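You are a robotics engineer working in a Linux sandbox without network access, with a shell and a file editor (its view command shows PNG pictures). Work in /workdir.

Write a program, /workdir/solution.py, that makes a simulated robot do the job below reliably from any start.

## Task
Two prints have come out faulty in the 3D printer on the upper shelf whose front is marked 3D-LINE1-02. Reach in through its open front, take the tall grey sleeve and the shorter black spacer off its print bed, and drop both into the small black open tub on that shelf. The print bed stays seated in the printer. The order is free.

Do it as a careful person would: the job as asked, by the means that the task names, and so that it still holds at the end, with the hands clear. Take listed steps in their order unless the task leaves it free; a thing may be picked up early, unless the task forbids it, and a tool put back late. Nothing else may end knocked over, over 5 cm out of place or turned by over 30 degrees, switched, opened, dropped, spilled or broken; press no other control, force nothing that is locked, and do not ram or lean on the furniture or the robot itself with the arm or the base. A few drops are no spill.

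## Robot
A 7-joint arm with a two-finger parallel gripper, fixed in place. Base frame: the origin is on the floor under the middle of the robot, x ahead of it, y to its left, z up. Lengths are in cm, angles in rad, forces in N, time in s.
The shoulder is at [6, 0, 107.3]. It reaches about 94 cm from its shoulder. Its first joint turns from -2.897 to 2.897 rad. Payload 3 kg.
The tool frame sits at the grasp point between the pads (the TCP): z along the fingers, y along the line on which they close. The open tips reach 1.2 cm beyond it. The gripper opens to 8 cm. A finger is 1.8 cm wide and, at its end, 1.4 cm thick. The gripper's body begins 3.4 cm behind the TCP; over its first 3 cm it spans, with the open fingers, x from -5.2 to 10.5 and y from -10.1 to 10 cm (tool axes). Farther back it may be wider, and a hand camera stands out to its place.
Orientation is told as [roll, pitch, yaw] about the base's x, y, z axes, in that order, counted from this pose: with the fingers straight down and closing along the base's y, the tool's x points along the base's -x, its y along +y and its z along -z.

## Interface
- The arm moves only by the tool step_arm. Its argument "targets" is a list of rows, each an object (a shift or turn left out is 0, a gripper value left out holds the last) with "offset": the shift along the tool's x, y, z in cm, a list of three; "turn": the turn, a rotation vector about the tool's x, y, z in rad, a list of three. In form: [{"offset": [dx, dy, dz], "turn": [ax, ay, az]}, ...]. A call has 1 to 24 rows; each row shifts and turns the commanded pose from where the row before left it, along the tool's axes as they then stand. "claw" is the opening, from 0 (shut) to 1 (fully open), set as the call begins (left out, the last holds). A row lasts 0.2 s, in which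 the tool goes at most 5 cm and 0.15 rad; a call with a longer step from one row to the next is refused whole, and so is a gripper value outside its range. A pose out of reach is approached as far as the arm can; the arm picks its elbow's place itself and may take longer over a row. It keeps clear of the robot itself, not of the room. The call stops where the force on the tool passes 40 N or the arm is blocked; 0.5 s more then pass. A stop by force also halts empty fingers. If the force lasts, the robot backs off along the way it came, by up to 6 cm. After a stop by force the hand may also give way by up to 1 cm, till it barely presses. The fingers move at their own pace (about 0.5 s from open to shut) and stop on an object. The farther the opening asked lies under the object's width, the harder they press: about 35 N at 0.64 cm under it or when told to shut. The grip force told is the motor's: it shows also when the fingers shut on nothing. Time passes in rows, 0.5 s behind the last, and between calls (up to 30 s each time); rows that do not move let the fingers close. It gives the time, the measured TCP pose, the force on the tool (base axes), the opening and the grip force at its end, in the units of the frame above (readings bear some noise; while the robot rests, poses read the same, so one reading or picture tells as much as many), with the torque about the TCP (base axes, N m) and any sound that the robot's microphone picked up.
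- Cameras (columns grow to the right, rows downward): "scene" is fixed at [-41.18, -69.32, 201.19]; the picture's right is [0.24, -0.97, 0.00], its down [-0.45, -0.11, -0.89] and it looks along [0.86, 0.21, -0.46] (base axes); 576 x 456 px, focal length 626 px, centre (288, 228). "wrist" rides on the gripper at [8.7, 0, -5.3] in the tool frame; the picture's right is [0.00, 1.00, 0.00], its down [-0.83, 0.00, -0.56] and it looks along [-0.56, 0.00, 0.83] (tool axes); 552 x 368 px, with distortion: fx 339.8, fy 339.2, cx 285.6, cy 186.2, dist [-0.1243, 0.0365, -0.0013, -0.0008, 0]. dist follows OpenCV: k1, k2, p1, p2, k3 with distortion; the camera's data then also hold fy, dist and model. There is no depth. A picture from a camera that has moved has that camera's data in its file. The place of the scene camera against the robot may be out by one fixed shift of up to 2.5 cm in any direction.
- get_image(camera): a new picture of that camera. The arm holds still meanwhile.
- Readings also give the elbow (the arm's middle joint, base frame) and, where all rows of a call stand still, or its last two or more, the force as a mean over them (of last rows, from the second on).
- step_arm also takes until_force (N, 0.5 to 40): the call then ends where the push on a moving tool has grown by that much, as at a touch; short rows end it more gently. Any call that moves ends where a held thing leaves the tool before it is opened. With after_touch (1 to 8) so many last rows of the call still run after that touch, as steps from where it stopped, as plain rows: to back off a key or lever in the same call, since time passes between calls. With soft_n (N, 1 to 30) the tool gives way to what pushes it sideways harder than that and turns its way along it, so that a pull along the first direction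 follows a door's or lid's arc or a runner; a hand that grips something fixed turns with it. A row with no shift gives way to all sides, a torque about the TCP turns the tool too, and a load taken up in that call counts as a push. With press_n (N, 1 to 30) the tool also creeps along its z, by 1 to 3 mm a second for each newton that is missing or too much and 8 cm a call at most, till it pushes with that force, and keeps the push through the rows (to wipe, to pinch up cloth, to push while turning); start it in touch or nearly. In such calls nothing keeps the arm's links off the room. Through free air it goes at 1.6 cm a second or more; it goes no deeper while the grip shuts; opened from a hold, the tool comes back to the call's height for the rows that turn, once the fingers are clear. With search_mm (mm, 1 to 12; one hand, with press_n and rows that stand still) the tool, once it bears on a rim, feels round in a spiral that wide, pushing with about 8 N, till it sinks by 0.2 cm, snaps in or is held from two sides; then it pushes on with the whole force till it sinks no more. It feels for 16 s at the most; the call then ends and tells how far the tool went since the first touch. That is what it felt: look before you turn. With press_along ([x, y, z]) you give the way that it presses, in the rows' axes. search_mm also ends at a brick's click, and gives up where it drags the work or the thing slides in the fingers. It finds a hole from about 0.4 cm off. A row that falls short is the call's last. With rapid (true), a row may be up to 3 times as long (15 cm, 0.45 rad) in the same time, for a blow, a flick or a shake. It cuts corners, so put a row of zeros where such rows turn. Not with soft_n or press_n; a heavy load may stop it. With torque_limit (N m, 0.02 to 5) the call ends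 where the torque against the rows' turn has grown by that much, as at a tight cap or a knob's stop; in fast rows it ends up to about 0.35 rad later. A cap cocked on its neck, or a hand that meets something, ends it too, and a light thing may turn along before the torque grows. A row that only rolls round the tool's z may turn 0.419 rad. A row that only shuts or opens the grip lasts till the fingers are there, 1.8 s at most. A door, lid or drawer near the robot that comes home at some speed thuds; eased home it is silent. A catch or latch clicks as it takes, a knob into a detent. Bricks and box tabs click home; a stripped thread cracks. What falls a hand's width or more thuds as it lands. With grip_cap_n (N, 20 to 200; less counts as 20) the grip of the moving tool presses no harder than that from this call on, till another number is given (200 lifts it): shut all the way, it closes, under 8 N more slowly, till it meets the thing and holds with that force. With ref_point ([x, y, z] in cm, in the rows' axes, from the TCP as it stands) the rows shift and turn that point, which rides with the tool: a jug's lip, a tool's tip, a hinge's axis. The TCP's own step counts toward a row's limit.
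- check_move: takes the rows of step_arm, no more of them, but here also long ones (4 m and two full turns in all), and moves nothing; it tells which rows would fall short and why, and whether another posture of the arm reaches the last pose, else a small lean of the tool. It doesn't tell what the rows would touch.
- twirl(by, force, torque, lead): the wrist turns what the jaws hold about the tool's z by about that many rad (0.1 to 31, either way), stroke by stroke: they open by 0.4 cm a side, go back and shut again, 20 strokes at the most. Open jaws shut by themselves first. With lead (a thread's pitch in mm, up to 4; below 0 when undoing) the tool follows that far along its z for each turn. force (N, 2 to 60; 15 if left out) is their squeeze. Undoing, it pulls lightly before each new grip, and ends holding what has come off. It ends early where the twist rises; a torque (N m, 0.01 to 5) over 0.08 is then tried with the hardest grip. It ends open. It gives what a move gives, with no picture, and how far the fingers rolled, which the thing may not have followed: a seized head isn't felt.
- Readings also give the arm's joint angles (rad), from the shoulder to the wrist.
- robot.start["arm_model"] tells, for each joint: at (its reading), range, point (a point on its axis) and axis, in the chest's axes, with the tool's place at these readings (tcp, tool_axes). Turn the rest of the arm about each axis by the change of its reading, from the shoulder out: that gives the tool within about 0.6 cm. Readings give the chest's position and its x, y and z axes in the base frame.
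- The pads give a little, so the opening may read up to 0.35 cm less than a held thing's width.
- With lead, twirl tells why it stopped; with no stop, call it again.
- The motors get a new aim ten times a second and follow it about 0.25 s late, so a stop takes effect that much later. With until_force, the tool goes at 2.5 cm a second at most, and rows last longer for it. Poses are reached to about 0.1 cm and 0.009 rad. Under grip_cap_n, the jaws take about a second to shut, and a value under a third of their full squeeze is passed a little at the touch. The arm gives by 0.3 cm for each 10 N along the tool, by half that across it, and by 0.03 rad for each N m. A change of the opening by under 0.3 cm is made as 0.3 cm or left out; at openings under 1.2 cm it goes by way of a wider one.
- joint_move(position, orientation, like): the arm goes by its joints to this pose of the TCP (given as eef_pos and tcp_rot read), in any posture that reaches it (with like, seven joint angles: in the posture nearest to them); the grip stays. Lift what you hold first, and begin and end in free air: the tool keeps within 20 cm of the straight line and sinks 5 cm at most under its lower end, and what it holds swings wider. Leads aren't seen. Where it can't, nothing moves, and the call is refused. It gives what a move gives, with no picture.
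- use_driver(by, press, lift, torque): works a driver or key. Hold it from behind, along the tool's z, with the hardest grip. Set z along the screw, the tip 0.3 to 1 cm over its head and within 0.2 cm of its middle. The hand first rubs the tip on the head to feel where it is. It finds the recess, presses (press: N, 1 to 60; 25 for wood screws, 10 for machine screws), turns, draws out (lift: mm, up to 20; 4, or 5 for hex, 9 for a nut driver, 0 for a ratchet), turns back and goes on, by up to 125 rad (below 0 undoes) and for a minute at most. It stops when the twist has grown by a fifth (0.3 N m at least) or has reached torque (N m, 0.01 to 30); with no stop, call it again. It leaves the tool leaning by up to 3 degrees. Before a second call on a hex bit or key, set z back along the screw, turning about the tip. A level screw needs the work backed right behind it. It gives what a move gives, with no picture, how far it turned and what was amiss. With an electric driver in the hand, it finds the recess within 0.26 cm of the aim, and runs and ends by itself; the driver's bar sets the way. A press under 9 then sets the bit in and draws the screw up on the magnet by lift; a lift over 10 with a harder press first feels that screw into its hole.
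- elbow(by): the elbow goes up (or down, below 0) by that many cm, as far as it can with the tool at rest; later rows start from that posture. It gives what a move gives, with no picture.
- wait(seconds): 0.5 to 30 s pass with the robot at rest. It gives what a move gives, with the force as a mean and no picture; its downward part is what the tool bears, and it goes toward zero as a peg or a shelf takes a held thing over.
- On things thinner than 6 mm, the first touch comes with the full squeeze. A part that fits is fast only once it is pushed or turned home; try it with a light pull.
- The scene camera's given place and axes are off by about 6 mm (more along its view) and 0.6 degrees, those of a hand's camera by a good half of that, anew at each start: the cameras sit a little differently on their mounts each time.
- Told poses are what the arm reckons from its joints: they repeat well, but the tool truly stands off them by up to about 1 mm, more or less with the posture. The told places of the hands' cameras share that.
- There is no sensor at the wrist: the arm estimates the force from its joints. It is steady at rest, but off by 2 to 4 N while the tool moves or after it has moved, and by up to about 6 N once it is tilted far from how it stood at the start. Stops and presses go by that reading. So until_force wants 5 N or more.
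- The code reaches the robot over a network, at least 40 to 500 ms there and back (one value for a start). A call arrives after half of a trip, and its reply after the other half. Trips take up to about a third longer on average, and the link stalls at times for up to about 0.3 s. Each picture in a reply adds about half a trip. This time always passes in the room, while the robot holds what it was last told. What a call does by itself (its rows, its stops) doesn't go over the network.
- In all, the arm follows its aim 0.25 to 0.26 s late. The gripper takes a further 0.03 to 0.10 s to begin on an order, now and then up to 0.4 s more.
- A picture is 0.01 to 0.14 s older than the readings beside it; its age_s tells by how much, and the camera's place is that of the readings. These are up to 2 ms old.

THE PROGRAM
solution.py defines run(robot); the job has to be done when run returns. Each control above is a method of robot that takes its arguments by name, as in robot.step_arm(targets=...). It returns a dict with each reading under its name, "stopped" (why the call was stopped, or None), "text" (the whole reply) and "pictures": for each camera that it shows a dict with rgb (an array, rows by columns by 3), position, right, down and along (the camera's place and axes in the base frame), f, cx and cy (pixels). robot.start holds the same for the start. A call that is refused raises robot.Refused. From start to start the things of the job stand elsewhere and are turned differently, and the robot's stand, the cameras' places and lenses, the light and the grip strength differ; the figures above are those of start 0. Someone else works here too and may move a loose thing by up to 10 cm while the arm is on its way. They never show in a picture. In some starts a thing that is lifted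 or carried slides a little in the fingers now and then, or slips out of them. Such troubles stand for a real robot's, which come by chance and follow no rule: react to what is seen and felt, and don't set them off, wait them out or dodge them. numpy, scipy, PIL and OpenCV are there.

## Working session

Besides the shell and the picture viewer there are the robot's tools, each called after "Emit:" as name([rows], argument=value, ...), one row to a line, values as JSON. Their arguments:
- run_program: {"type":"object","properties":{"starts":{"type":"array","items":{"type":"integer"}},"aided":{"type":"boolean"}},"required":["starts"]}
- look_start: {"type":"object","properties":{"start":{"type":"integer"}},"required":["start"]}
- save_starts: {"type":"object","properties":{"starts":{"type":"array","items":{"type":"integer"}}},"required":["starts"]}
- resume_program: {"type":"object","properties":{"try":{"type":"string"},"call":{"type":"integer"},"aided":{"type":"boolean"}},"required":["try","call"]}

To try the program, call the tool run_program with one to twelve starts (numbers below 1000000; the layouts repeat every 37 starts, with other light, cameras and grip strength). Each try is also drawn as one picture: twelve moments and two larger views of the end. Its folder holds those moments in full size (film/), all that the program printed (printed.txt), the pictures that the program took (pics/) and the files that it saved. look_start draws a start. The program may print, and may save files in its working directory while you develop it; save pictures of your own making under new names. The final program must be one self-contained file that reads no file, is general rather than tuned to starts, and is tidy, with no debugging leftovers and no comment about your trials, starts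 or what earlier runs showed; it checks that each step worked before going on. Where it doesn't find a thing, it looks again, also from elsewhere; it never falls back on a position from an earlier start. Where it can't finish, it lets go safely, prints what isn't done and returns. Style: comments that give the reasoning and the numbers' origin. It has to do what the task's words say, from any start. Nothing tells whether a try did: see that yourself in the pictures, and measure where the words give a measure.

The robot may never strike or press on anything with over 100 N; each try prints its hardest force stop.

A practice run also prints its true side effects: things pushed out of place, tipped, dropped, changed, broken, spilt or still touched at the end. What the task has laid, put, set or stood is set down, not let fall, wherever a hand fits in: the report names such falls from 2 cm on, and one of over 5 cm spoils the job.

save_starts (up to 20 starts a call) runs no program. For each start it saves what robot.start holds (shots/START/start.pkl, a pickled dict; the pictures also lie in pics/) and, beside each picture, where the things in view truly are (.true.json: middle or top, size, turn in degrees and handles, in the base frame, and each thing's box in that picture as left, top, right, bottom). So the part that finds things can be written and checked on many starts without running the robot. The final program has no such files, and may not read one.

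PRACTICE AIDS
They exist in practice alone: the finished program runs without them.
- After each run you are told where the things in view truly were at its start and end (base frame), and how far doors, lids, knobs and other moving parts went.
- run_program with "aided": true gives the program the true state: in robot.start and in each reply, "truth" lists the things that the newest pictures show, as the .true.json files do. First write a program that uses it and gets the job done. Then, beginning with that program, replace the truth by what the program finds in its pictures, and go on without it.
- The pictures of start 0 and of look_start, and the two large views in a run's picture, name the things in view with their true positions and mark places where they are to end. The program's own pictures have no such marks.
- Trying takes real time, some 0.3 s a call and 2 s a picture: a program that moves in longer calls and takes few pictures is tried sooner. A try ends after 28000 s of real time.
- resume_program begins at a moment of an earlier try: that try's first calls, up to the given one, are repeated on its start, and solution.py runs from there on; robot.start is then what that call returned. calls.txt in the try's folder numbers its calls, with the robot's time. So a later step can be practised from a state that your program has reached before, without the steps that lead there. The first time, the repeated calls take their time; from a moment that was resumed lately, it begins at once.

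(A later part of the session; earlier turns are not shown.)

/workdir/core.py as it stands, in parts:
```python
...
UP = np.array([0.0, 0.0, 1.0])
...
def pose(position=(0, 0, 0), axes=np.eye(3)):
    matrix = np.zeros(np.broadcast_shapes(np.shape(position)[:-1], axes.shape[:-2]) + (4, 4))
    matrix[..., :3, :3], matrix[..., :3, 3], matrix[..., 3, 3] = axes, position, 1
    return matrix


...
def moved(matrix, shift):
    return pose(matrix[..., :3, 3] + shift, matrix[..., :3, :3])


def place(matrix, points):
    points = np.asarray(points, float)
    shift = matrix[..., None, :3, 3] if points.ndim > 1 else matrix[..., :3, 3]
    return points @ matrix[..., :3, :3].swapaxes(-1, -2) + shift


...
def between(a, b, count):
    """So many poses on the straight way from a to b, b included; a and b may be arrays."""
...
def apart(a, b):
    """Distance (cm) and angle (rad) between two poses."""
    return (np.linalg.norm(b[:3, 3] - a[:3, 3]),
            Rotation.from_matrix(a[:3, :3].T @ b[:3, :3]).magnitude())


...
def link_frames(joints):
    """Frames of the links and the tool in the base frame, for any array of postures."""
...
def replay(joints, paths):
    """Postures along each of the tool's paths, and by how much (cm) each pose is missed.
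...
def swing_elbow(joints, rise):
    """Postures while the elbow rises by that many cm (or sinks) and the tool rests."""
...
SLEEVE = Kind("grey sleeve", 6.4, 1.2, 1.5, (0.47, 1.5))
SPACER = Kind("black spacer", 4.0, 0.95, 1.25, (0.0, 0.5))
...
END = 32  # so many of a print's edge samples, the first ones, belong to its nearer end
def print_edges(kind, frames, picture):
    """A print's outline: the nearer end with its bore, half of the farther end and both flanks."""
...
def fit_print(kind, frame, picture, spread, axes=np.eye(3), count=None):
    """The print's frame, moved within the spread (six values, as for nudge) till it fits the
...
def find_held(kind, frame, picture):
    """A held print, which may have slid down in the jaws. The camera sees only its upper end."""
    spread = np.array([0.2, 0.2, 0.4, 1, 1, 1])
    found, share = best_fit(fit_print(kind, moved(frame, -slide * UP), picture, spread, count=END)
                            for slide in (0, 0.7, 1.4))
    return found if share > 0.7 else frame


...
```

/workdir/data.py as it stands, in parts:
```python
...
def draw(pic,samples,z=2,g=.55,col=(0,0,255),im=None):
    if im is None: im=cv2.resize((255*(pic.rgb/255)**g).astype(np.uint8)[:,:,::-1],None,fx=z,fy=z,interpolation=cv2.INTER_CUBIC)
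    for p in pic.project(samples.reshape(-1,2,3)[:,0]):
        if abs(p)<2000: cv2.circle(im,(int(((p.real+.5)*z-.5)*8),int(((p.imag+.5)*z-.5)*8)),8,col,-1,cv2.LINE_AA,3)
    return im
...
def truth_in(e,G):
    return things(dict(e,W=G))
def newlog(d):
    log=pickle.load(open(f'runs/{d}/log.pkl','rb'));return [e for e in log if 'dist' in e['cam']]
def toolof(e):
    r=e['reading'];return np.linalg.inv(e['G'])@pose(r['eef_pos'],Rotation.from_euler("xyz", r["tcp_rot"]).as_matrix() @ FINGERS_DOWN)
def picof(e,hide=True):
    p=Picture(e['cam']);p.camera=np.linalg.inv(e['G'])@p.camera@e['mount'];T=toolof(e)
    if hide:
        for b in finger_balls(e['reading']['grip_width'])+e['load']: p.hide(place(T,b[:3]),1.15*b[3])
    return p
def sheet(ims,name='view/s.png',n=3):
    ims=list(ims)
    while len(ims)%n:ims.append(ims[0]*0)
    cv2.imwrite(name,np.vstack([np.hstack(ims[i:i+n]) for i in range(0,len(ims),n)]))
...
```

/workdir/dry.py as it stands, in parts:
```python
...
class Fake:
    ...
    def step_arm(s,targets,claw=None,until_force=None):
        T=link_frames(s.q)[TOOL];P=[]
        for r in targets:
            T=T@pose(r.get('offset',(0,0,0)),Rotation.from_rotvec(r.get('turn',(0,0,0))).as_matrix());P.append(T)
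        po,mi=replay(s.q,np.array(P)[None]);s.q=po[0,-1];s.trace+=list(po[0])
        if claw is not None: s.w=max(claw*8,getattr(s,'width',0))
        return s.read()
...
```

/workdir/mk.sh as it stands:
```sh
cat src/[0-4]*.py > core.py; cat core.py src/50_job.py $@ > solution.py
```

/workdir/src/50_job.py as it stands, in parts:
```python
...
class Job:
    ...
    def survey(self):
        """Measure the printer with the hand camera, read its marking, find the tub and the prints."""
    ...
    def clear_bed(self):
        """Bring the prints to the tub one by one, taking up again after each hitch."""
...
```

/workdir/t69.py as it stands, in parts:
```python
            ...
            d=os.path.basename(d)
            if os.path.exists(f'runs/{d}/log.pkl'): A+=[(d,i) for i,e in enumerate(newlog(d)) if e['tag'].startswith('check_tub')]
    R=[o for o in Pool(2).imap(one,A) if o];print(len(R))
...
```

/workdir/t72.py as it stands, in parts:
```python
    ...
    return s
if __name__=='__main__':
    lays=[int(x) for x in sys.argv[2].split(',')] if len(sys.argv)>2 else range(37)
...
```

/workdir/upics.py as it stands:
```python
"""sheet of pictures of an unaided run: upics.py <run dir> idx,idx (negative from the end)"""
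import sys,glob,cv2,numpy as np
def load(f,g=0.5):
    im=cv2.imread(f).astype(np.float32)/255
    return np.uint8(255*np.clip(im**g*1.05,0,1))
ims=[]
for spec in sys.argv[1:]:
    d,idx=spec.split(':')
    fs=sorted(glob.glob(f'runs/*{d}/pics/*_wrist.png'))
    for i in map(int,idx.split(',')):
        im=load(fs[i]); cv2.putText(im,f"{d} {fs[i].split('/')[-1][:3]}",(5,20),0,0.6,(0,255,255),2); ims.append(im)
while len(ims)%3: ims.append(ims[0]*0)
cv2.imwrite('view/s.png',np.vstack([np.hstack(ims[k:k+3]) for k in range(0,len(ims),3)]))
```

Emit:
run_program(starts=[212,213,214,215,216,217,218,219,220,221,222,223])

```text
start 212: the program ran to its end; ended at 181 s after 61 calls; force stops 0; side effects: none; picture: runs/044_start212/film.png
truly, at the start (base frame, cm): printed sleeve middle [62.0, -5.0, 151.7], turned -90.0 degrees; purge tub middle [53.8, -42.4, 142.8], turned 32.0 degrees; printed spacer middle [61.5, 4.0, 150.5], turned -90.0 degrees; upper right printer start key middle [50.0, -23.4, 141.7], slid to -0.0 (shut 0.0, open 0.2); upper right printer bed-down key middle [50.0, -28.2, 141.7], slid to -0.0 (shut 0.0, open 0.2); print bed middle [66.5, -3.6, 148.1], turned -90.0 degrees; upper right printer bed lift middle [70.1, -3.6, 146.6], slid to -0.0 (shut -0.2, open 16.9); upper right printer middle [66.5, -3.6, 157.2], turned -90.0 degrees
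truly, at the end (base frame, cm): printed sleeve middle [55.4, -43.6, 142.5], turned -164.0 degrees; purge tub middle [53.9, -42.4, 142.8], turned 32.0 degrees; upper right printer start key middle [50.0, -23.4, 141.7], slid to -0.0 (shut 0.0, open 0.2); upper right printer bed-down key middle [50.0, -28.2, 141.7], slid to -0.0 (shut 0.0, open 0.2); upper right printer top lid middle [65.3, -3.6, 175.2], turned to -0.0 degrees (shut 0.0, open 100.0); print bed middle [66.5, -3.6, 148.1], turned -90.0 degrees; upper right printer middle [66.5, -3.6, 157.2], turned -90.0 degrees; upper right printer bed lift middle [70.1, -3.6, 146.6], slid to -0.0 (shut -0.2, open 16.9)
truly, parts that move: upper right printer start key slides from 0 (shut) to 2 (open) mm: -0 at the start, -0 to -0 on the way, -0 at the end; upper right printer bed-down key slides from 0 (shut) to 2 (open) mm: -0 at the start, -0 to -0 on the way, -0 at the end; upper right printer bed lift slides from -2 (shut) to 169 (open) mm: -0 at the start, -0 to -0 on the way, -0 at the end; upper right printer top lid turns from 0 (shut) to 100 (open) degrees: -0 at the start, -0 to -0 on the way, -0 at the end; upper right printer power switch turns from -11 (shut) to 11 (open) degrees: 11 at the start, 11 to 11 on the way, 11 at the end
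Trying again: the black spacer is no longer where it was.

start 213: the program ran to its end; ended at 164 s after 61 calls; force stops 0; side effects: none; picture: runs/044_start213/film.png
truly, at the start (base frame, cm): printed sleeve middle [33.2, -54.4, 151.7], turned -135.0 degrees; purge tub middle [-0.1, -75.0, 142.8], turned -119.0 degrees; printed spacer middle [39.2, -47.7, 150.5], turned -135.0 degrees; printed spacer middle [49.5, -17.0, 140.9], turned -135.0 degrees; upper right printer power switch middle [42.3, -27.9, 142.0], turned to 11.0 degrees (shut -11.0, open 11.0)
truly, at the end (base frame, cm): printed sleeve middle [3.2, -75.0, 142.5], turned 179.0 degrees; purge tub middle [0.8, -74.5, 142.8], turned -120.0 degrees; upper right printer start key middle [11.7, -59.0, 141.7], slid to -0.0 (shut 0.0, open 0.2); upper right printer bed-down key middle [8.3, -62.4, 141.7], slid to -0.0 (shut 0.0, open 0.2); upper right printer top lid middle [36.6, -55.8, 175.2], turned to -0.0 degrees (shut 0.0, open 100.0); print bed middle [37.4, -56.6, 148.1], turned -135.0 degrees; upper right printer middle [37.4, -56.6, 157.2], turned -135.0 degrees; upper right printer bed lift middle [40.0, -59.2, 146.6], slid to -0.0 (shut -0.2, open 16.9)
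truly, parts that move: upper right printer power switch turns from -11 (shut) to 11 (open) degrees: 11 at the start, 11 to 11 on the way, 11 at the end; upper right dry box latch turns from 0 (shut) to 80 (open) degrees: 0 at the start, 0 to 0 on the way, 0 at the end; upper right printer start key slides from 0 (shut) to 2 (open) mm: -0 at the start, -0 to -0 on the way, -0 at the end; upper right printer top lid turns from 0 (shut) to 100 (open) degrees: -0 at the start, -0 to -0 on the way, -0 at the end; upper right printer bed-down key slides from 0 (shut) to 2 (open) mm: -0 at the start, -0 to -0 on the way, -0 at the end; upper right printer bed lift slides from -2 (shut) to 169 (open) mm: -0 at the start, -0 to -0 on the way, -0 at the end
Trying again: the black spacer is no longer where it was.

start 214: the program ran to its end; ended at 165 s after 54 calls; force stops 0; side effects: none; picture: runs/044_start214/film.png
truly, at the start (base frame, cm): printed sleeve middle [54.4, 47.4, 151.7], turned -45.0 degrees; purge tub middle [71.7, 15.0, 142.8], turned 177.0 degrees; printed spacer middle [47.7, 53.4, 150.5], turned -45.0 degrees; upper right printer bed-down key middle [62.4, 22.5, 141.7], slid to -0.0 (shut 0.0, open 0.2); upper right printer start key middle [59.0, 25.9, 141.7], slid to -0.0 (shut 0.0, open 0.2)
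truly, at the end (base frame, cm): printed sleeve middle [73.0, 17.0, 142.1], turned -115.0 degrees; purge tub middle [76.6, 14.1, 142.8], turned 151.0 degrees; upper right printer start key middle [59.0, 25.9, 141.7], slid to -0.0 (shut 0.0, open 0.2); upper right printer bed-down key middle [62.4, 22.5, 141.7], slid to -0.0 (shut 0.0, open 0.2); upper right printer top lid middle [55.8, 50.7, 175.2], turned to -0.0 degrees (shut 0.0, open 100.0); print bed middle [56.6, 51.5, 148.1], turned -45.0 degrees; upper right printer middle [56.6, 51.5, 157.2], turned -45.0 degrees; upper right printer bed lift middle [59.2, 54.1, 146.6], slid to 0.0 (shut -0.2, open 16.9); upper right printer power switch middle [27.9, 56.5, 142.0], turned to 11.0 degrees (shut -11.0, open 11.0)
truly, parts that move: upper right printer bed-down key slides from 0 (shut) to 2 (open) mm: -0 at the start, -0 to -0 on the way, -0 at the end; upper right printer start key slides from 0 (shut) to 2 (open) mm: -0 at the start, -0 to -0 on the way, -0 at the end; upper right printer bed lift slides from -2 (shut) to 169 (open) mm: -0 at the start, -0 to -0 on the way, 0 at the end; upper right printer power switch turns from -11 (shut) to 11 (open) degrees: 11 at the start, 11 to 11 on the way, 11 at the end; upper right printer top lid turns from 0 (shut) to 100 (open) degrees: -0 at the start, -0 to -0 on the way, -0 at the end

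start 215: the program ran to its end; ended at 178 s after 62 calls; force stops 0; side effects: none; picture: runs/044_start215/film.png
truly, at the start (base frame, cm): printed sleeve middle [57.0, -10.0, 151.7], turned -90.0 degrees; purge tub middle [49.0, -46.7, 142.8], turned 3.0 degrees; printed spacer middle [56.5, -1.0, 150.5], turned -90.0 degrees; upper right printer power switch middle [44.7, 15.2, 142.0], turned to 11.0 degrees (shut -11.0, open 11.0); printed spacer middle [42.0, 28.0, 140.9], turned -90.0 degrees
truly, at the end (base frame, cm): purge tub middle [48.8, -46.0, 142.8], turned 2.0 degrees; printed spacer middle [49.7, -44.2, 143.0], turned -145.0 degrees; upper right printer start key middle [45.0, -28.4, 141.7], slid to -0.0 (shut 0.0, open 0.2); upper right printer bed-down key middle [45.0, -33.2, 141.7], slid to -0.0 (shut 0.0, open 0.2); upper right printer top lid middle [60.3, -8.6, 175.2], turned to -0.0 degrees (shut 0.0, open 100.0); print bed middle [61.5, -8.6, 148.1], turned -90.0 degrees; upper right printer middle [61.5, -8.6, 157.2], turned -90.0 degrees; upper right printer bed lift middle [65.1, -8.6, 146.6], slid to -0.0 (shut -0.2, open 16.9); upper right printer power switch middle [44.7, 15.2, 142.0], turned to 11.0 degrees (shut -11.0, open 11.0)
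truly, parts that move: upper right printer power switch turns from -11 (shut) to 11 (open) degrees: 11 at the start, 11 to 11 on the way, 11 at the end; upper right printer start key slides from 0 (shut) to 2 (open) mm: -0 at the start, -0 to -0 on the way, -0 at the end; upper right printer bed-down key slides from 0 (shut) to 2 (open) mm: -0 at the start, -0 to -0 on the way, -0 at the end; upper right printer top lid turns from 0 (shut) to 100 (open) degrees: -0 at the start, -0 to -0 on the way, -0 at the end; upper right printer bed lift slides from -2 (shut) to 169 (open) mm: -0 at the start, -0 to -0 on the way, -0 at the end

start 216: the program ran to its end; ended at 156 s after 57 calls; force stops 0; side effects: none; picture: runs/044_start216/film.png
truly, at the start (base frame, cm): printed sleeve middle [47.0, -20.0, 151.7], turned -90.0 degrees; purge tub middle [35.1, -57.4, 142.8], turned 130.0 degrees; printed spacer middle [46.5, -11.0, 150.5], turned -90.0 degrees; upper right printer start key middle [35.0, -38.4, 141.7], slid to -0.0 (shut 0.0, open 0.2); upper right printer bed-down key middle [35.0, -43.2, 141.7], slid to -0.0 (shut 0.0, open 0.2); upper right printer power switch middle [34.7, 5.2, 142.0], turned to 11.0 degrees (shut -11.0, open 11.0); print bed middle [51.5, -18.6, 148.1], turned -90.0 degrees; upper right printer bed lift middle [55.1, -18.6, 146.6], slid to -0.0 (shut -0.2, open 16.9); upper right printer middle [51.5, -18.6, 157.2], turned -90.0 degrees
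truly, at the end (base frame, cm): printed sleeve middle [34.4, -56.4, 142.5], turned -163.0 degrees; purge tub middle [35.5, -56.8, 142.8], turned 127.0 degrees; printed spacer middle [33.9, -59.3, 141.5], turned -110.0 degrees; upper right printer start key middle [35.0, -38.4, 141.7], slid to -0.0 (shut 0.0, open 0.2); upper right printer bed-down key middle [35.0, -43.2, 141.7], slid to -0.0 (shut 0.0, open 0.2); upper right printer top lid middle [50.3, -18.6, 175.2], turned to -0.0 degrees (shut 0.0, open 100.0); print bed middle [51.5, -18.6, 148.1], turned -90.0 degrees; upper right printer middle [51.5, -18.6, 157.2], turned -90.0 degrees; upper right printer bed lift middle [55.1, -18.6, 146.6], slid to -0.0 (shut -0.2, open 16.9); upper right printer power switch middle [34.7, 5.2, 142.0], turned to 11.0 degrees (shut -11.0, open 11.0)
truly, parts that move: upper right printer start key slides from 0 (shut) to 2 (open) mm: -0 at the start, -0 to -0 on the way, -0 at the end; upper right printer bed-down key slides from 0 (shut) to 2 (open) mm: -0 at the start, -0 to -0 on the way, -0 at the end; upper right printer power switch turns from -11 (shut) to 11 (open) degrees: 11 at the start, 11 to 11 on the way, 11 at the end; upper right printer bed lift slides from -2 (shut) to 169 (open) mm: -0 at the start, -0 to -0 on the way, -0 at the end; upper right printer top lid turns from 0 (shut) to 100 (open) degrees: -0 at the start, -0 to -0 on the way, -0 at the end

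start 217: the program ran to its end; ended at 212 s after 79 calls; force stops 0; side effects: none; picture: runs/044_start217/film.png
truly, at the start (base frame, cm): printed sleeve middle [61.5, -33.2, 151.7], turned -135.0 degrees; purge tub middle [31.2, -56.2, 142.8], turned -29.0 degrees; printed spacer middle [67.5, -26.5, 150.5], turned -135.0 degrees; upper right printer start key middle [40.0, -37.8, 141.7], slid to -0.0 (shut 0.0, open 0.2); upper right printer bed-down key middle [36.6, -41.1, 141.7], slid to -0.0 (shut 0.0, open 0.2); print bed middle [65.7, -35.4, 148.1], turned -135.0 degrees; upper right printer bed lift middle [68.3, -38.0, 146.6], slid to -0.0 (shut -0.2, open 16.9)
truly, at the end (base frame, cm): printed sleeve middle [31.6, -55.6, 140.6], turned 128.0 degrees; purge tub middle [31.1, -55.7, 142.8], turned -34.0 degrees; upper right printer start key middle [40.0, -37.8, 141.7], slid to -0.0 (shut 0.0, open 0.2); upper right printer bed-down key middle [36.6, -41.1, 141.7], slid to -0.0 (shut 0.0, open 0.2); upper right printer top lid middle [64.8, -34.6, 175.2], turned to -0.0 degrees (shut 0.0, open 100.0); print bed middle [65.7, -35.4, 148.1], turned -135.0 degrees; upper right printer middle [65.7, -35.4, 157.2], turned -135.0 degrees; upper right printer bed lift middle [68.3, -38.0, 146.6], slid to -0.0 (shut -0.2, open 16.9)
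truly, parts that move: upper right printer start key slides from 0 (shut) to 2 (open) mm: -0 at the start, -0 to -0 on the way, -0 at the end; upper right printer bed-down key slides from 0 (shut) to 2 (open) mm: -0 at the start, -0 to -0 on the way, -0 at the end; upper right printer bed lift slides from -2 (shut) to 169 (open) mm: -0 at the start, -0 to -0 on the way, -0 at the end; upper right printer top lid turns from 0 (shut) to 100 (open) degrees: -0 at the start, -0 to -0 on the way, -0 at the end; upper right printer power switch turns from -11 (shut) to 11 (open) degrees: 11 at the start, 11 to 11 on the way, 11 at the end
Trying again: the black spacer is no longer where it was.
Trying again: the move ended early (stopped in row 8: the held thing left the tool; the commanded pose is now the measured one).

start 218: the program ran to its end; ended at 183 s after 61 calls; force stops 0; side effects: none; picture: runs/044_start218/film.png
truly, at the start (base frame, cm): printed sleeve middle [52.0, -15.0, 151.7], turned -90.0 degrees; purge tub middle [44.0, -50.2, 142.8], turned 25.0 degrees; printed spacer middle [51.5, -6.0, 150.5], turned -90.0 degrees; upper right printer start key middle [40.0, -33.4, 141.7], slid to -0.0 (shut 0.0, open 0.2); upper right printer bed-down key middle [40.0, -38.2, 141.7], slid to -0.0 (shut 0.0, open 0.2); upper right printer power switch middle [39.7, 10.2, 142.0], turned to 11.0 degrees (shut -11.0, open 11.0); print bed middle [56.5, -13.6, 148.1], turned -90.0 degrees; upper right printer bed lift middle [60.1, -13.6, 146.6], slid to -0.0 (shut -0.2, open 16.9); upper right printer middle [56.5, -13.6, 157.2], turned -90.0 degrees
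truly, at the end (base frame, cm): printed sleeve middle [42.1, -48.9, 142.7], turned -154.0 degrees; purge tub middle [43.4, -49.5, 142.8], turned 24.0 degrees; printed spacer middle [45.3, -51.5, 141.3], turned -169.0 degrees; upper right printer start key middle [40.0, -33.4, 141.7], slid to -0.0 (shut 0.0, open 0.2); upper right printer bed-down key middle [40.0, -38.2, 141.7], slid to -0.0 (shut 0.0, open 0.2); upper right printer top lid middle [55.3, -13.6, 175.2], turned to -0.0 degrees (shut 0.0, open 100.0); print bed middle [56.5, -13.6, 148.1], turned -90.0 degrees; upper right printer middle [56.5, -13.6, 157.2], turned -90.0 degrees; upper right printer bed lift middle [60.1, -13.6, 146.6], slid to -0.0 (shut -0.2, open 16.9)
truly, parts that move: upper right printer start key slides from 0 (shut) to 2 (open) mm: -0 at the start, -0 to -0 on the way, -0 at the end; upper right printer bed-down key slides from 0 (shut) to 2 (open) mm: -0 at the start, -0 to -0 on the way, -0 at the end; upper right printer power switch turns from -11 (shut) to 11 (open) degrees: 11 at the start, 11 to 11 on the way, 11 at the end; upper right printer bed lift slides from -2 (shut) to 169 (open) mm: -0 at the start, -0 to -0 on the way, -0 at the end; upper right printer top lid turns from 0 (shut) to 100 (open) degrees: -0 at the start, -0 to -0 on the way, -0 at the end
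Trying again: the black spacer is no longer where it was.

start 219: the program ran to its end; ended at 147 s after 55 calls; force stops 0; side effects: none; picture: runs/044_start219/film.png
truly, at the start (base frame, cm): printed sleeve middle [72.0, -5.0, 151.7], turned -90.0 degrees; purge tub middle [65.8, -42.2, 142.8], turned 37.0 degrees; printed spacer middle [71.5, 4.0, 150.5], turned -90.0 degrees; upper right printer start key middle [60.0, -23.4, 141.7], slid to -0.0 (shut 0.0, open 0.2); upper right printer bed-down key middle [60.0, -28.2, 141.7], slid to -0.0 (shut 0.0, open 0.2); print bed middle [76.5, -3.6, 148.1], turned -90.0 degrees; upper right printer bed lift middle [80.1, -3.6, 146.6], slid to -0.0 (shut -0.2, open 16.9); upper right printer middle [76.5, -3.6, 157.2], turned -90.0 degrees; snap hook middle [48.6, -52.0, 130.9], turned -90.0 degrees
truly, at the end (base frame, cm): printed sleeve middle [65.6, -42.0, 142.5], turned -150.0 degrees; purge tub middle [65.0, -41.0, 142.8], turned 38.0 degrees; upper right printer start key middle [60.0, -23.4, 141.7], slid to -0.0 (shut 0.0, open 0.2); upper right printer bed-down key middle [60.0, -28.2, 141.7], slid to -0.0 (shut 0.0, open 0.2); upper right printer top lid middle [75.3, -3.6, 175.2], turned to -0.0 degrees (shut 0.0, open 100.0); print bed middle [76.5, -3.6, 148.1], turned -90.0 degrees; upper right printer middle [76.5, -3.6, 157.2], turned -90.0 degrees; upper right printer bed lift middle [80.1, -3.6, 146.6], slid to -0.0 (shut -0.2, open 16.9)
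truly, parts that move: upper right printer start key slides from 0 (shut) to 2 (open) mm: -0 at the start, -0 to -0 on the way, -0 at the end; upper right printer bed-down key slides from 0 (shut) to 2 (open) mm: -0 at the start, -0 to -0 on the way, -0 at the end; upper right printer bed lift slides from -2 (shut) to 169 (open) mm: -0 at the start, -0 to -0 on the way, -0 at the end; upper right printer top lid turns from 0 (shut) to 100 (open) degrees: -0 at the start, -0 to -0 on the way, -0 at the end; upper right printer power switch turns from -11 (shut) to 11 (open) degrees: 11 at the start, 11 to 11 on the way, 11 at the end

start 220: the program ran to its end; ended at 160 s after 53 calls; force stops 0; side effects: none; picture: runs/044_start220/film.png
truly, at the start (base frame, cm): printed sleeve middle [33.2, -54.4, 151.7], turned -135.0 degrees; purge tub middle [-0.2, -74.0, 142.8], turned -137.0 degrees; printed spacer middle [39.2, -47.7, 150.5], turned -135.0 degrees; printed spacer middle [49.5, -17.0, 140.9], turned -135.0 degrees; upper right printer power switch middle [42.3, -27.9, 142.0], turned to 11.0 degrees (shut -11.0, open 11.0)
truly, at the end (base frame, cm): printed sleeve middle [2.1, -73.8, 142.5], turned 174.0 degrees; purge tub middle [0.5, -73.5, 142.8], turned -135.0 degrees; printed spacer middle [-1.0, -72.2, 141.3], turned 159.0 degrees; upper right printer start key middle [11.7, -59.0, 141.7], slid to -0.0 (shut 0.0, open 0.2); upper right printer bed-down key middle [8.3, -62.4, 141.7], slid to -0.0 (shut 0.0, open 0.2); upper right printer top lid middle [36.6, -55.8, 175.2], turned to -0.0 degrees (shut 0.0, open 100.0); print bed middle [37.4, -56.6, 148.1], turned -135.0 degrees; upper right printer middle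 [37.4, -56.6, 157.2], turned -135.0 degrees; upper right printer bed lift middle [40.0, -59.2, 146.6], slid to -0.0 (shut -0.2, open 16.9); upper right printer power switch middle [42.3, -27.9, 142.0], turned to 11.0 degrees (shut -11.0, open 11.0)
truly, parts that move: upper right printer power switch turns from -11 (shut) to 11 (open) degrees: 11 at the start, 11 to 11 on the way, 11 at the end; upper right dry box latch turns from 0 (shut) to 80 (open) degrees: 0 at the start, 0 to 0 on the way, 0 at the end; upper right printer top lid turns from 0 (shut) to 100 (open) degrees: -0 at the start, -0 to -0 on the way, -0 at the end; upper right printer start key slides from 0 (shut) to 2 (open) mm: -0 at the start, -0 to -0 on the way, -0 at the end; upper right printer bed-down key slides from 0 (shut) to 2 (open) mm: -0 at the start, -0 to -0 on the way, -0 at the end; upper right printer bed lift slides from -2 (shut) to 169 (open) mm: -0 at the start, -0 to -0 on the way, -0 at the end

start 221: the program ran to its end; ended at 152 s after 53 calls; force stops 0; side effects: none; picture: runs/044_start221/film.png
truly, at the start (base frame, cm): printed sleeve middle [57.0, 0.0, 151.7], turned -90.0 degrees; purge tub middle [52.6, -36.7, 142.8], turned -72.0 degrees; printed spacer middle [56.5, 9.0, 150.5], turned -90.0 degrees; upper right printer start key middle [45.0, -18.4, 141.7], slid to -0.0 (shut 0.0, open 0.2); upper right printer bed-down key middle [45.0, -23.2, 141.7], slid to -0.0 (shut 0.0, open 0.2); print bed middle [61.5, 1.4, 148.1], turned -90.0 degrees; upper right printer bed lift middle [65.1, 1.4, 146.6], slid to -0.0 (shut -0.2, open 16.9)
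truly, at the end (base frame, cm): printed sleeve middle [52.6, -34.6, 142.5], turned -138.0 degrees; purge tub middle [52.2, -35.8, 142.8], turned -68.0 degrees; upper right printer start key middle [45.0, -18.4, 141.7], slid to -0.0 (shut 0.0, open 0.2); upper right printer bed-down key middle [45.0, -23.2, 141.7], slid to -0.0 (shut 0.0, open 0.2); upper right printer top lid middle [60.3, 1.4, 175.2], turned to -0.0 degrees (shut 0.0, open 100.0); print bed middle [61.5, 1.4, 148.1], turned -90.0 degrees; upper right printer middle [61.5, 1.4, 157.2], turned -90.0 degrees; upper right printer bed lift middle [65.1, 1.4, 146.6], slid to -0.0 (shut -0.2, open 16.9)
truly, parts that move: upper right printer start key slides from 0 (shut) to 2 (open) mm: -0 at the start, -0 to -0 on the way, -0 at the end; upper right printer bed-down key slides from 0 (shut) to 2 (open) mm: -0 at the start, -0 to -0 on the way, -0 at the end; upper right printer bed lift slides from -2 (shut) to 169 (open) mm: -0 at the start, -0 to -0 on the way, -0 at the end; upper right printer top lid turns from 0 (shut) to 100 (open) degrees: -0 at the start, -0 to -0 on the way, -0 at the end; upper right printer power switch turns from -11 (shut) to 11 (open) degrees: 11 at the start, 11 to 11 on the way, 11 at the end

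start 222: the program ran to its end; ended at 203 s after 63 calls; force stops 0; side effects: none; picture: runs/044_start222/film.png
truly, at the start (base frame, cm): printed sleeve middle [47.4, -54.4, 151.7], turned -135.0 degrees; purge tub middle [18.2, -79.1, 142.8], turned 44.0 degrees; printed spacer middle [53.4, -47.7, 150.5], turned -135.0 degrees; printed spacer middle [63.6, -17.0, 140.9], turned -135.0 degrees; upper right printer power switch middle [56.5, -27.9, 142.0], turned to 11.0 degrees (shut -11.0, open 11.0); upper right dry box latch middle [80.2, -6.5, 165.0], turned to 0.0 degrees (shut 0.0, open 80.0)
truly, at the end (base frame, cm): printed sleeve middle [17.9, -79.8, 142.5], turned -168.0 degrees; purge tub middle [18.0, -79.4, 142.8], turned 43.0 degrees; upper right printer start key middle [25.9, -59.0, 141.7], slid to -0.0 (shut 0.0, open 0.2); upper right printer bed-down key middle [22.5, -62.4, 141.7], slid to -0.0 (shut 0.0, open 0.2); upper right printer top lid middle [50.7, -55.8, 175.2], turned to -0.0 degrees (shut 0.0, open 100.0); print bed middle [51.5, -56.6, 148.1], turned -135.0 degrees; upper right printer middle [51.5, -56.6, 157.2], turned -135.0 degrees; upper right printer bed lift middle [54.1, -59.2, 146.6], slid to -0.0 (shut -0.2, open 16.9)
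truly, parts that move: upper right printer power switch turns from -11 (shut) to 11 (open) degrees: 11 at the start, 11 to 11 on the way, 11 at the end; upper right dry box latch turns from 0 (shut) to 80 (open) degrees: 0 at the start, 0 to 0 on the way, 0 at the end; upper right printer top lid turns from 0 (shut) to 100 (open) degrees: -0 at the start, -0 to -0 on the way, -0 at the end; upper right printer bed lift slides from -2 (shut) to 169 (open) mm: -0 at the start, -0 to -0 on the way, -0 at the end; upper right printer start key slides from 0 (shut) to 2 (open) mm: -0 at the start, -0 to -0 on the way, -0 at the end; upper right printer bed-down key slides from 0 (shut) to 2 (open) mm: -0 at the start, -0 to -0 on the way, -0 at the end
Trying again: the black spacer is no longer where it was.

start 223: the program ran to its end; ended at 169 s after 54 calls; force stops 0; side effects: none; picture: runs/044_start223/film.png
truly, at the start (base frame, cm): printed sleeve middle [47.4, -40.3, 151.7], turned -135.0 degrees; purge tub middle [19.7, -63.3, 142.8], turned -72.0 degrees; printed spacer middle [53.4, -33.6, 150.5], turned -135.0 degrees
truly, at the end (base frame, cm): printed sleeve middle [18.2, -63.5, 142.5], turned -180.0 degrees; purge tub middle [19.7, -63.3, 142.8], turned -72.0 degrees; upper right printer start key middle [25.9, -44.8, 141.7], slid to -0.0 (shut 0.0, open 0.2); upper right printer bed-down key middle [22.5, -48.2, 141.7], slid to -0.0 (shut 0.0, open 0.2); upper right printer top lid middle [50.7, -41.6, 175.2], turned to -0.0 degrees (shut 0.0, open 100.0); print bed middle [51.5, -42.5, 148.1], turned -135.0 degrees; upper right printer middle [51.5, -42.5, 157.2], turned -135.0 degrees; upper right printer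 bed lift middle [54.1, -45.1, 146.6], slid to -0.0 (shut -0.2, open 16.9)
truly, parts that move: upper right printer top lid turns from 0 (shut) to 100 (open) degrees: -0 at the start, -0 to -0 on the way, -0 at the end; upper right printer start key slides from 0 (shut) to 2 (open) mm: -0 at the start, -0 to -0 on the way, -0 at the end; upper right printer print head slides from -211 (shut) to 211 (open) mm: -205 at the start, -205 to -205 on the way, -205 at the end; upper right printer bed lift slides from -2 (shut) to 169 (open) mm: -0 at the start, -0 to -0 on the way, -0 at the end; upper right printer bed-down key slides from 0 (shut) to 2 (open) mm: -0 at the start, -0 to -0 on the way, -0 at the end; upper right printer power switch turns from -11 (shut) to 11 (open) degrees: 11 at the start, 11 to 11 on the way, 11 at the end
```

```bash
cd /workdir && python upics.py 044_start214:10,11,12,13,-3,-2; cat runs/044_start214/calls.txt | sed -n 22,54p | tr '\n' ';'
```

```text
22 66.3 s step_arm;23 68.7 s step_arm;24 77.0 s step_arm;25 77.5 s get_image;26 83.1 s step_arm;27 84.8 s step_arm;28 89.5 s step_arm;29 91.4 s step_arm;30 91.8 s get_image;31 95.5 s step_arm;32 95.9 s get_image;33 105.7 s step_arm;34 106.1 s get_image;35 110.5 s step_arm;36 114.0 s step_arm;37 114.4 s get_image;38 117.0 s step_arm;39 117.3 s get_image;40 120.2 s step_arm;41 120.6 s get_image;42 122.9 s step_arm;43 124.3 s step_arm;44 127.7 s step_arm;45 137.0 s step_arm;46 137.4 s get_image;47 143.0 s step_arm;48 144.9 s step_arm;49 149.0 s step_arm;50 151.1 s step_arm;51 151.5 s get_image;52 156.6 s step_arm;53 156.9 s get_image;54 164.5 s step_arm;
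```

View /workdir/view/s.png

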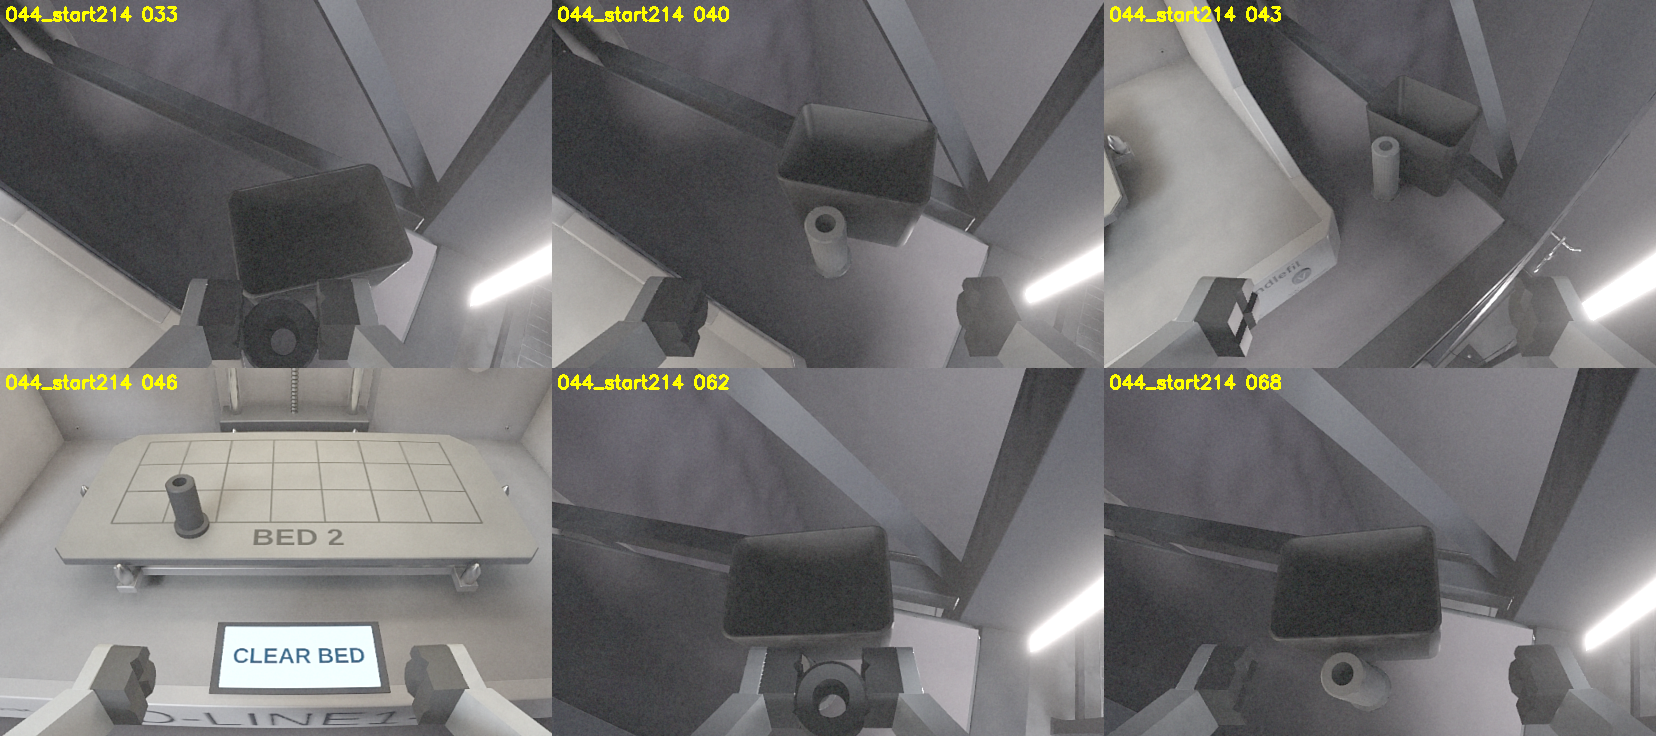

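```bash
cd /workdir && cat > solution.py <<'E'
def run(robot):
    def show(r):
        t=r.get('truth'); t=t if isinstance(t,list) else t['things']
        print(r.get('clock'),[(x['name'],x['centre'],x['yaw'],x.get('tilt')) for x in t if x['name'] in('purge tub','printed sleeve')])
    print(robot.start['eef_pos'],robot.start['grip_width'],robot.start['force'])
    show(robot.get_image(camera='wrist'))
    w=robot.start['grip_width']
    print(robot.step_arm(targets=[{}]*4, claw=(w+1.5)/8)['text'][-300:])
    show(robot.get_image(camera='wrist'))
E
```

```text
(no output)
```

Emit:
resume_program(try="044_start214", call=26, aided=true)

```text
start 214: the program ran to its end; ended at 86 s after 3 calls; force stops 0; side effects: none; picture: runs/045_start214/film.png
truly, at the start (base frame, cm): printed sleeve middle [54.4, 47.4, 151.7], turned -45.0 degrees; purge tub middle [71.7, 15.0, 142.8], turned 177.0 degrees; printed spacer middle [47.7, 53.4, 150.5], turned -45.0 degrees; upper right printer bed-down key middle [62.4, 22.5, 141.7], slid to -0.0 (shut 0.0, open 0.2); upper right printer start key middle [59.0, 25.9, 141.7], slid to -0.0 (shut 0.0, open 0.2)
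truly, at the end (base frame, cm): printed sleeve middle [73.0, 16.9, 142.1], turned -113.0 degrees; purge tub middle [76.6, 13.8, 142.8], turned 150.0 degrees; printed spacer middle [47.7, 53.4, 150.5], turned -45.0 degrees; print bed middle [56.6, 51.5, 148.1], turned -45.0 degrees; upper right printer bed lift middle [59.2, 54.1, 146.6], slid to -0.0 (shut -0.2, open 16.9); upper right printer middle [56.6, 51.5, 157.2], turned -45.0 degrees
truly, parts that move: upper right printer bed-down key slides from 0 (shut) to 2 (open) mm: -0 at the start, -0 to -0 on the way, -0 at the end; upper right printer start key slides from 0 (shut) to 2 (open) mm: -0 at the start, -0 to -0 on the way, -0 at the end; upper right printer bed lift slides from -2 (shut) to 169 (open) mm: -0 at the start, -0 to -0 on the way, -0 at the end; upper right printer power switch turns from -11 (shut) to 11 (open) degrees: 11 at the start, 11 to 11 on the way, 11 at the end; upper right printer top lid turns from 0 (shut) to 100 (open) degrees: -0 at the start, -0 to -0 on the way, -0 at the end
[72.25, 16.51, 148.69] 2.24 [1.8, -3.9, -0.6]
None [('printed sleeve', [72.4, 16.6, 144.6], -105.0, 4), ('purge tub', [76.2, 13.9, 142.8], 153.0, 0)]
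 0.11, 0.16]
grip_width: 3.73
finger_force: 0.0
joint angles: [0.89, 0.066, -0.583, 1.368, -0.709, 0.812, -2.264]
elbow: [15.19, 4.11, 138.4]
joints allow a turn about the tool's z of: [4.363, -1.222]
chest position: [0.02, 0.01, 107.3]
chest axes: [[1.0, 0.0, 0.0], [0.0, 1.0, 0.0], [0.0, 0.0, 1.0]]
None [('printed sleeve', [73.0, 16.9, 142.1], -113.0, 0), ('purge tub', [76.6, 13.8, 142.8], 150.0, 0)]
```

```bash
cd /workdir && sh mk.sh && md5sum solution.py
```

```text
58e7075d3017150a8f3272a19611538e  solution.py
```

```bash
cd /workdir && cat dry.py; cat runs/044_start214/pics/033_wrist.json; ls runs/044_start214/pics | grep png | tr '\n' ' '; cat > t73.py <<'E'
"""slides in the jaws at the aim pictures of the aided logs"""
from data import *
np.set_printoptions(suppress=True,precision=1,linewidth=200)
C=[]
for d in sorted(glob.glob('runs/0[2-4]*_start*/log.pkl')):
    d=d.split('/')[1]
    try: L=newlog(d)
    except Exception: continue
    for i,e in enumerate(L):
        if e.get('held') and e['truth'] and e['tag'].startswith('aim'):
            kind=SLEEVE if 'sleeve' in e['held'][0] else SPACER
            K=truth_in(e,e['G']);k=kind.name.split()[1]
            if k not in K: continue
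            T=toolof(e);f=T@e['held'][1];err=K[k][0]-f[:3,3]
            C.append((d,i,e,kind.name,err,K[k][1]))
            if np.linalg.norm(err)>0.45: print(d,i,k,err,'tilt',K[k][1],'assumed',np.degrees(np.arccos(f[2,2])).round(),'in tool',e['held'][1][:3,3],e['reading']['grip_width'])
print(len(C)); pickle.dump(C,open('held.pkl','wb'))
E
OMP_NUM_THREADS=1 python t73.py
```

```text
"""kinematic stand-in for the robot, with the true places instead of pictures"""
from data import *
import solution as S, time, sys
from multiprocessing import Pool
np.set_printoptions(suppress=True,precision=2,linewidth=200)
class Fake:
    class Refused(Exception):pass
    def __init__(s,start): s.start=start;s.q=np.array(start['joint angles'],float);s.w=8;s.trace=[]
    def read(s):
        T=link_frames(s.q)[TOOL]
        return {'joint angles':s.q.copy(),'eef_pos':T[:3,3],'tcp_rot':Rotation.from_matrix(T[:3,:3]@FINGERS_DOWN).as_euler('xyz'),'stopped':None,'grip_width':s.w}
    def step_arm(s,targets,claw=None,until_force=None):
        T=link_frames(s.q)[TOOL];P=[]
        for r in targets:
            T=T@pose(r.get('offset',(0,0,0)),Rotation.from_rotvec(r.get('turn',(0,0,0))).as_matrix());P.append(T)
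        po,mi=replay(s.q,np.array(P)[None]);s.q=po[0,-1];s.trace+=list(po[0])
        if claw is not None: s.w=max(claw*8,getattr(s,'width',0))
        return s.read()
    def elbow(s,by):
        sw=swing_elbow(s.q,by);s.q=sw[-1];s.trace+=list(sw);s.elbows=getattr(s,'elbows',0)+1;return s.read()
    def wait(s,seconds):return s.read()
def begin(lay,cache={}):
    """a job that stands at the bed view after the survey"""
    f=f'dry_{lay}.pkl'
    d,t=dev.load(lay);W=truthW(t);r=Fake(d);r.start=dict(d,**r.read());job=S.Job.__new__(S.Job);S._init(job,r);job.arm.printer=W
    job.look=lambda masked=True:None
    tub=pickle.load(open('tubs.pkl','rb'))[lay]
    if os.path.exists('dryq/'+f): r.q=pickle.load(open('dryq/'+f,'rb'));job.arm.reading=r.read()
    else:
        job.avoid();job.arm.unfold()
        for v in (S.SHELF_VIEW,*S.TUB_VIEWS[:2],S.DECK_VIEW,S.BED_VIEWS[0]): job.look_from(*v)
        os.makedirs('dryq',exist_ok=True);pickle.dump(r.q,open('dryq/'+f,'wb'))
    job.tub=tub;return job,r
def explain(arm,post,opening=None):
    jaws=finger_balls(opening or arm.opening)+arm.load;balls=np.array(ARM_BALLS+[(TOOL,*b,.1) for b in jaws]);frames=link_frames(post);out=[]
    for b in balls:
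        c=place(frames[int(b[0])],b[1:4]);cp=place(np.linalg.inv(arm.printer),c)
        for j,bx in enumerate(FURNITURE+arm.things): out.append((float(gaps(cp[None],[bx])[0]-b[4]-arm.care*b[5]),tuple(b[:4]),j))
        out.append((float(gaps(c[None],MAST)[0]-b[4]-b[5]),tuple(b[:4]),'mast'))
    ts=np.minimum(post-arm.limits[:,0],arm.limits[:,1]-post);out.append((25*(ts.min()-.04),'joint',int(ts.argmin())))
    out.sort(key=lambda x:x[0]);return [(round(float(a),2),tuple(float(x) for x in b) if b!='joint' else b,c) for a,b,c in out[:4]]
{"position": [65.35, 18.05, 163.34], "right": [-0.2629, -0.9642, -0.0342], "down": [-0.8328, 0.2447, -0.4966], "along": [0.4872, -0.1021, -0.8673], "f": 339.8, "cx": 285.6, "cy": 186.2, "fy": 339.2, "dist": [-0.1243, 0.0365, -0.0013, -0.0008, 0], "model": "radial", "age_s": 0.043}000_scene.png 000_wrist.png 004_wrist.png 007_wrist.png 009_wrist.png 012_wrist.png 014_wrist.png 017_wrist.png 021_wrist.png 024_wrist.png 026_wrist.png 033_wrist.png 040_wrist.png 043_wrist.png 046_wrist.png 050_wrist.png 052_wrist.png 055_wrist.png 062_wrist.png 068_wrist.png 071_wrist.png 025_start43 17 spacer [-0.5  0.4 -0.7] tilt 3 assumed 4.0 in tool [-0.9  0.   0.5] 1.78
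025_start51 9 sleeve [ 0.1 -0.  -0.7] tilt 8 assumed 7.0 in tool [-0.6 -0.   0.1] 2.28
025_start86 14 sleeve [ 0.  -0.  -1.6] tilt 3 assumed 3.0 in tool [-0.9 -0.   0.4] 2.32
025_start89 9 sleeve [-0.4  0.4 -1.1] tilt 1 assumed 5.0 in tool [-0.4 -0.   0.1] 2.31
025_start90 9 sleeve [ 0.   0.3 -0.8] tilt 17 assumed 16.0 in tool [-0.4  0.   0.1] 2.31
025_start92 19 spacer [ 0.3 -0.3 -0.7] tilt 1 assumed 2.0 in tool [-1.1  0.   0.8] 1.77
027_start104 9 sleeve [ 0.1 -0.  -0.5] tilt 8 assumed 8.0 in tool [-0.6 -0.   0.1] 2.3
027_start105 9 sleeve [ 0. -0. -1.] tilt 5 assumed 4.0 in tool [-0.4  0.   0.2] 2.3
027_start110 9 sleeve [ 0.1 -0.  -0.6] tilt 4 assumed 4.0 in tool [-0.5  0.   0.2] 2.29
028_start185 9 sleeve [ 0.1  0.1 -0.5] tilt 5 assumed 5.0 in tool [-0.5  0.   0.1] 2.3
029_start113 18 spacer [-0.1  0.   0.6] tilt 5 assumed 4.0 in tool [-1.5 -0.   0.7] 1.81
040_start129 9 sleeve [-0.1 -0.  -0.6] tilt 4 assumed 5.0 in tool [-0.4  0.   0.2] 2.26
040_start131 9 sleeve [-0.1  0.1 -0.8] tilt 6 assumed 6.0 in tool [-0.4 -0.   0.1] 2.3
134
```

```bash
cd /workdir && cat > rep.py <<'E'
"""offline replay of an unaided try: kinematic arm, recorded pictures. Gives a log like the dev logger's."""
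import sys,glob,json,pickle,cv2,numpy as np,importlib.util,dev
from scipy.spatial.transform import Rotation
def replay_run(d,widths=(2.28,1.78)):
    spec=importlib.util.spec_from_file_location('S',f'runs/{d}/solution.py');S=importlib.util.module_from_spec(spec);spec.loader.exec_module(S)
    start,_=dev.load(int(d.split('start')[1])%37)
    def cam(f):
        c=json.load(open(f[:-4]+'.json'));c['rgb']=cv2.imread(f)[:,:,::-1].copy();return c
    files=sorted(glob.glob(f'runs/{d}/pics/*_wrist.png'))[1:]
    CAM=S.pose(S.CAMERA_IN_TOOL,np.array([[0,1,0],[-.829,0,-.559],[-.559,0,.829]]).T)
    w0=cam(f'runs/{d}/pics/000_wrist.png');C0=S.pose(w0['position'],np.array([w0['right'],w0['down'],w0['along']]).T)
    T0=S.pose(start['eef_pos'],Rotation.from_euler('xyz',start['tcp_rot']).as_matrix()@S.FINGERS_DOWN);CAM=np.linalg.inv(T0)@C0
    log=[]
    class Fake:
        class Refused(Exception):pass
        def __init__(s): s.q=np.array(start['joint angles'],float);s.w=8;s.start=dict(start,pictures=dict(scene=cam(f'runs/{d}/pics/000_scene.png')));s.width=0
        def read(s):
            T=S.link_frames(s.q)[S.TOOL]
            return {'joint angles':s.q.copy(),'eef_pos':T[:3,3],'tcp_rot':Rotation.from_matrix(T[:3,:3]@S.FINGERS_DOWN).as_euler('xyz'),'stopped':None,'grip_width':s.w}
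        def step_arm(s,targets,claw=None,until_force=None):
            T=S.link_frames(s.q)[S.TOOL];P=[]
            for r in targets:
                T=T@S.pose(r.get('offset',(0,0,0)),Rotation.from_rotvec(r.get('turn',(0,0,0))).as_matrix());P.append(T)
            s.q=S.replay(s.q,np.array(P)[None])[0][0,-1]
            if claw is not None: s.w=claw*8 if claw else widths[job.tries[-1] is S.SPACER]
            return s.read()
        def elbow(s,by): s.q=S.swing_elbow(s.q,by)[-1];return s.read()
        def wait(s,seconds):return s.read()
        def get_image(s,camera):
            if not files: raise StopIteration
            f=files.pop(0);c=cam(f);C=S.pose(c['position'],np.array([c['right'],c['down'],c['along']]).T);T=C@np.linalg.inv(CAM)
            T[:3,:3]=Rotation.from_matrix(T[:3,:3]).as_matrix();old=S.link_frames(s.q)[S.TOOL]
            s.q=S.replay(s.q,S.between(old,T,8)[None])[0][0,-1];job.arm.reading=s.read()
            fr=sys._getframe(1);tags=[]
            while fr and len(tags)<3: tags.append(fr.f_code.co_name);fr=fr.f_back
            j=job;log.append(dict(tag='<'.join(tags[1:]),cam=c,truth=None,G=j.arm.printer,mount=j.mount,load=j.arm.load,held=j.held and (j.held[0].name,j.held[1]),tub=j.tub,reading=j.arm.reading))
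            print(len(log)-1,f[-13:-10],log[-1]['tag'],np.round(S.apart(old,T),2))
            return dict(pictures={camera:c})
    r=Fake();job=S.Job(r)
    try: job.survey();job.clear_bed()
    except (StopIteration,S.Trouble) as t: print('end',repr(t))
    pickle.dump(log,open(f'runs/{d}/log.pkl','wb'))
if __name__=='__main__': replay_run(sys.argv[1])
E
OMP_NUM_THREADS=1 python rep.py 044_start214
```

```text
0 004 survey<replay_run [0.29 0.01]
1 007 look_from<survey [0.17 0.01]
2 009 look_from<survey [0.1  0.01]
3 012 look_from<survey [0.16 0.  ]
4 014 look_from<survey [0.16 0.  ]
5 017 look_from<survey [0.13 0.  ]
6 021 sight<pick [0.17 0.01]
7 024 sight<pick [0.08 0.02]
8 026 sight<pick [0.24 0.01]
9 033 aim<drop [1.34 0.2 ]
10 040 check_tub<drop [1.25 0.21]
11 043 look_again<check_tub [0.09 0.01]
12 046 look_again<seek_prints [0.11 0.  ]
13 050 sight<pick [0.19 0.01]
14 052 sight<pick [0.17 0.  ]
15 055 sight<pick [0.21 0.  ]
16 062 aim<drop [0.36 0.09]
17 068 check_tub<drop [0.4  0.09]
18 071 look_again<check_tub [0.12 0.01]
```

```bash
cd /workdir && cat > t74.py <<'E'
from data import *
np.set_printoptions(suppress=True,precision=2,linewidth=200)
L=newlog('044_start214');e=L[9];p=picof(e,False);T=toolof(e);f=T@e['held'][1]
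print(e['held'][1])
spread = np.array([0.2, 0.2, 0.4, 1, 1, 1])
ims=[]
for s in np.arange(0,4.3,.7):
    g,sh=fit_print(SLEEVE,moved(f,-s*UP),p,spread,count=END);print(s,sh,(g-f)[:3,3],place(np.linalg.inv(T)@g,3.2*UP))
    if s in (0,) or abs(s-2.8)<.01 or abs(s-2.1)<.01: ims.append(draw(p,print_edges(SLEEVE,g,p)[:END],z=3,g=.45)[740:1104,600:1100])
C=pickle.load(open('held.pkl','rb'))
for d,i,e2,name,err,t in C:
    if (d,i) in (('025_start86',14),('025_start89',9),('027_start105',9),('040_start123',9),('040_start124',9),('040_start125',9)):
        p2=picof(e2,False);g=find_held(SLEEVE,toolof(e2)@e2['held'][1],p2)
        im=draw(p2,print_edges(SLEEVE,g,p2)[:END],z=3,g=.45)[740:1104,600:1100].copy();cv2.putText(im,f'{d} {err}',(5,20),0,0.6,(0,255,255),2);ims.append(im)
sheet(ims)
E
OMP_NUM_THREADS=1 python t74.py
```

```text
[[ 0.38  0.02  0.92 -0.4 ]
 [ 0.04 -1.    0.    0.  ]
 [ 0.92  0.04 -0.38 -0.01]
 [ 0.    0.    0.    1.  ]]
0.0 0.16495675514854227 [-0.04  0.   -0.42] [ 2.17  0.05 -1.07]
0.7 0.22980806966877754 [-0.01  0.01 -0.73] [ 1.89  0.03 -0.93]
1.4 0.20294141814553612 [ 0.11 -0.02 -1.34] [ 1.39 -0.05 -0.57]
2.0999999999999996 0.22613712462123903 [-0.04  0.05 -2.37] [ 0.4   0.09 -0.25]
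2.8 0.3044539629467524 [-0.01  0.11 -2.96] [-0.15  0.05 -0.03]
3.5 0.5291442360289059 [-0.01  0.15 -3.7 ] [-0.83  0.06  0.26]
4.199999999999999 0.5868665040519901 [ 0.01  0.09 -4.13] [-1.19  0.08  0.5 ]
```

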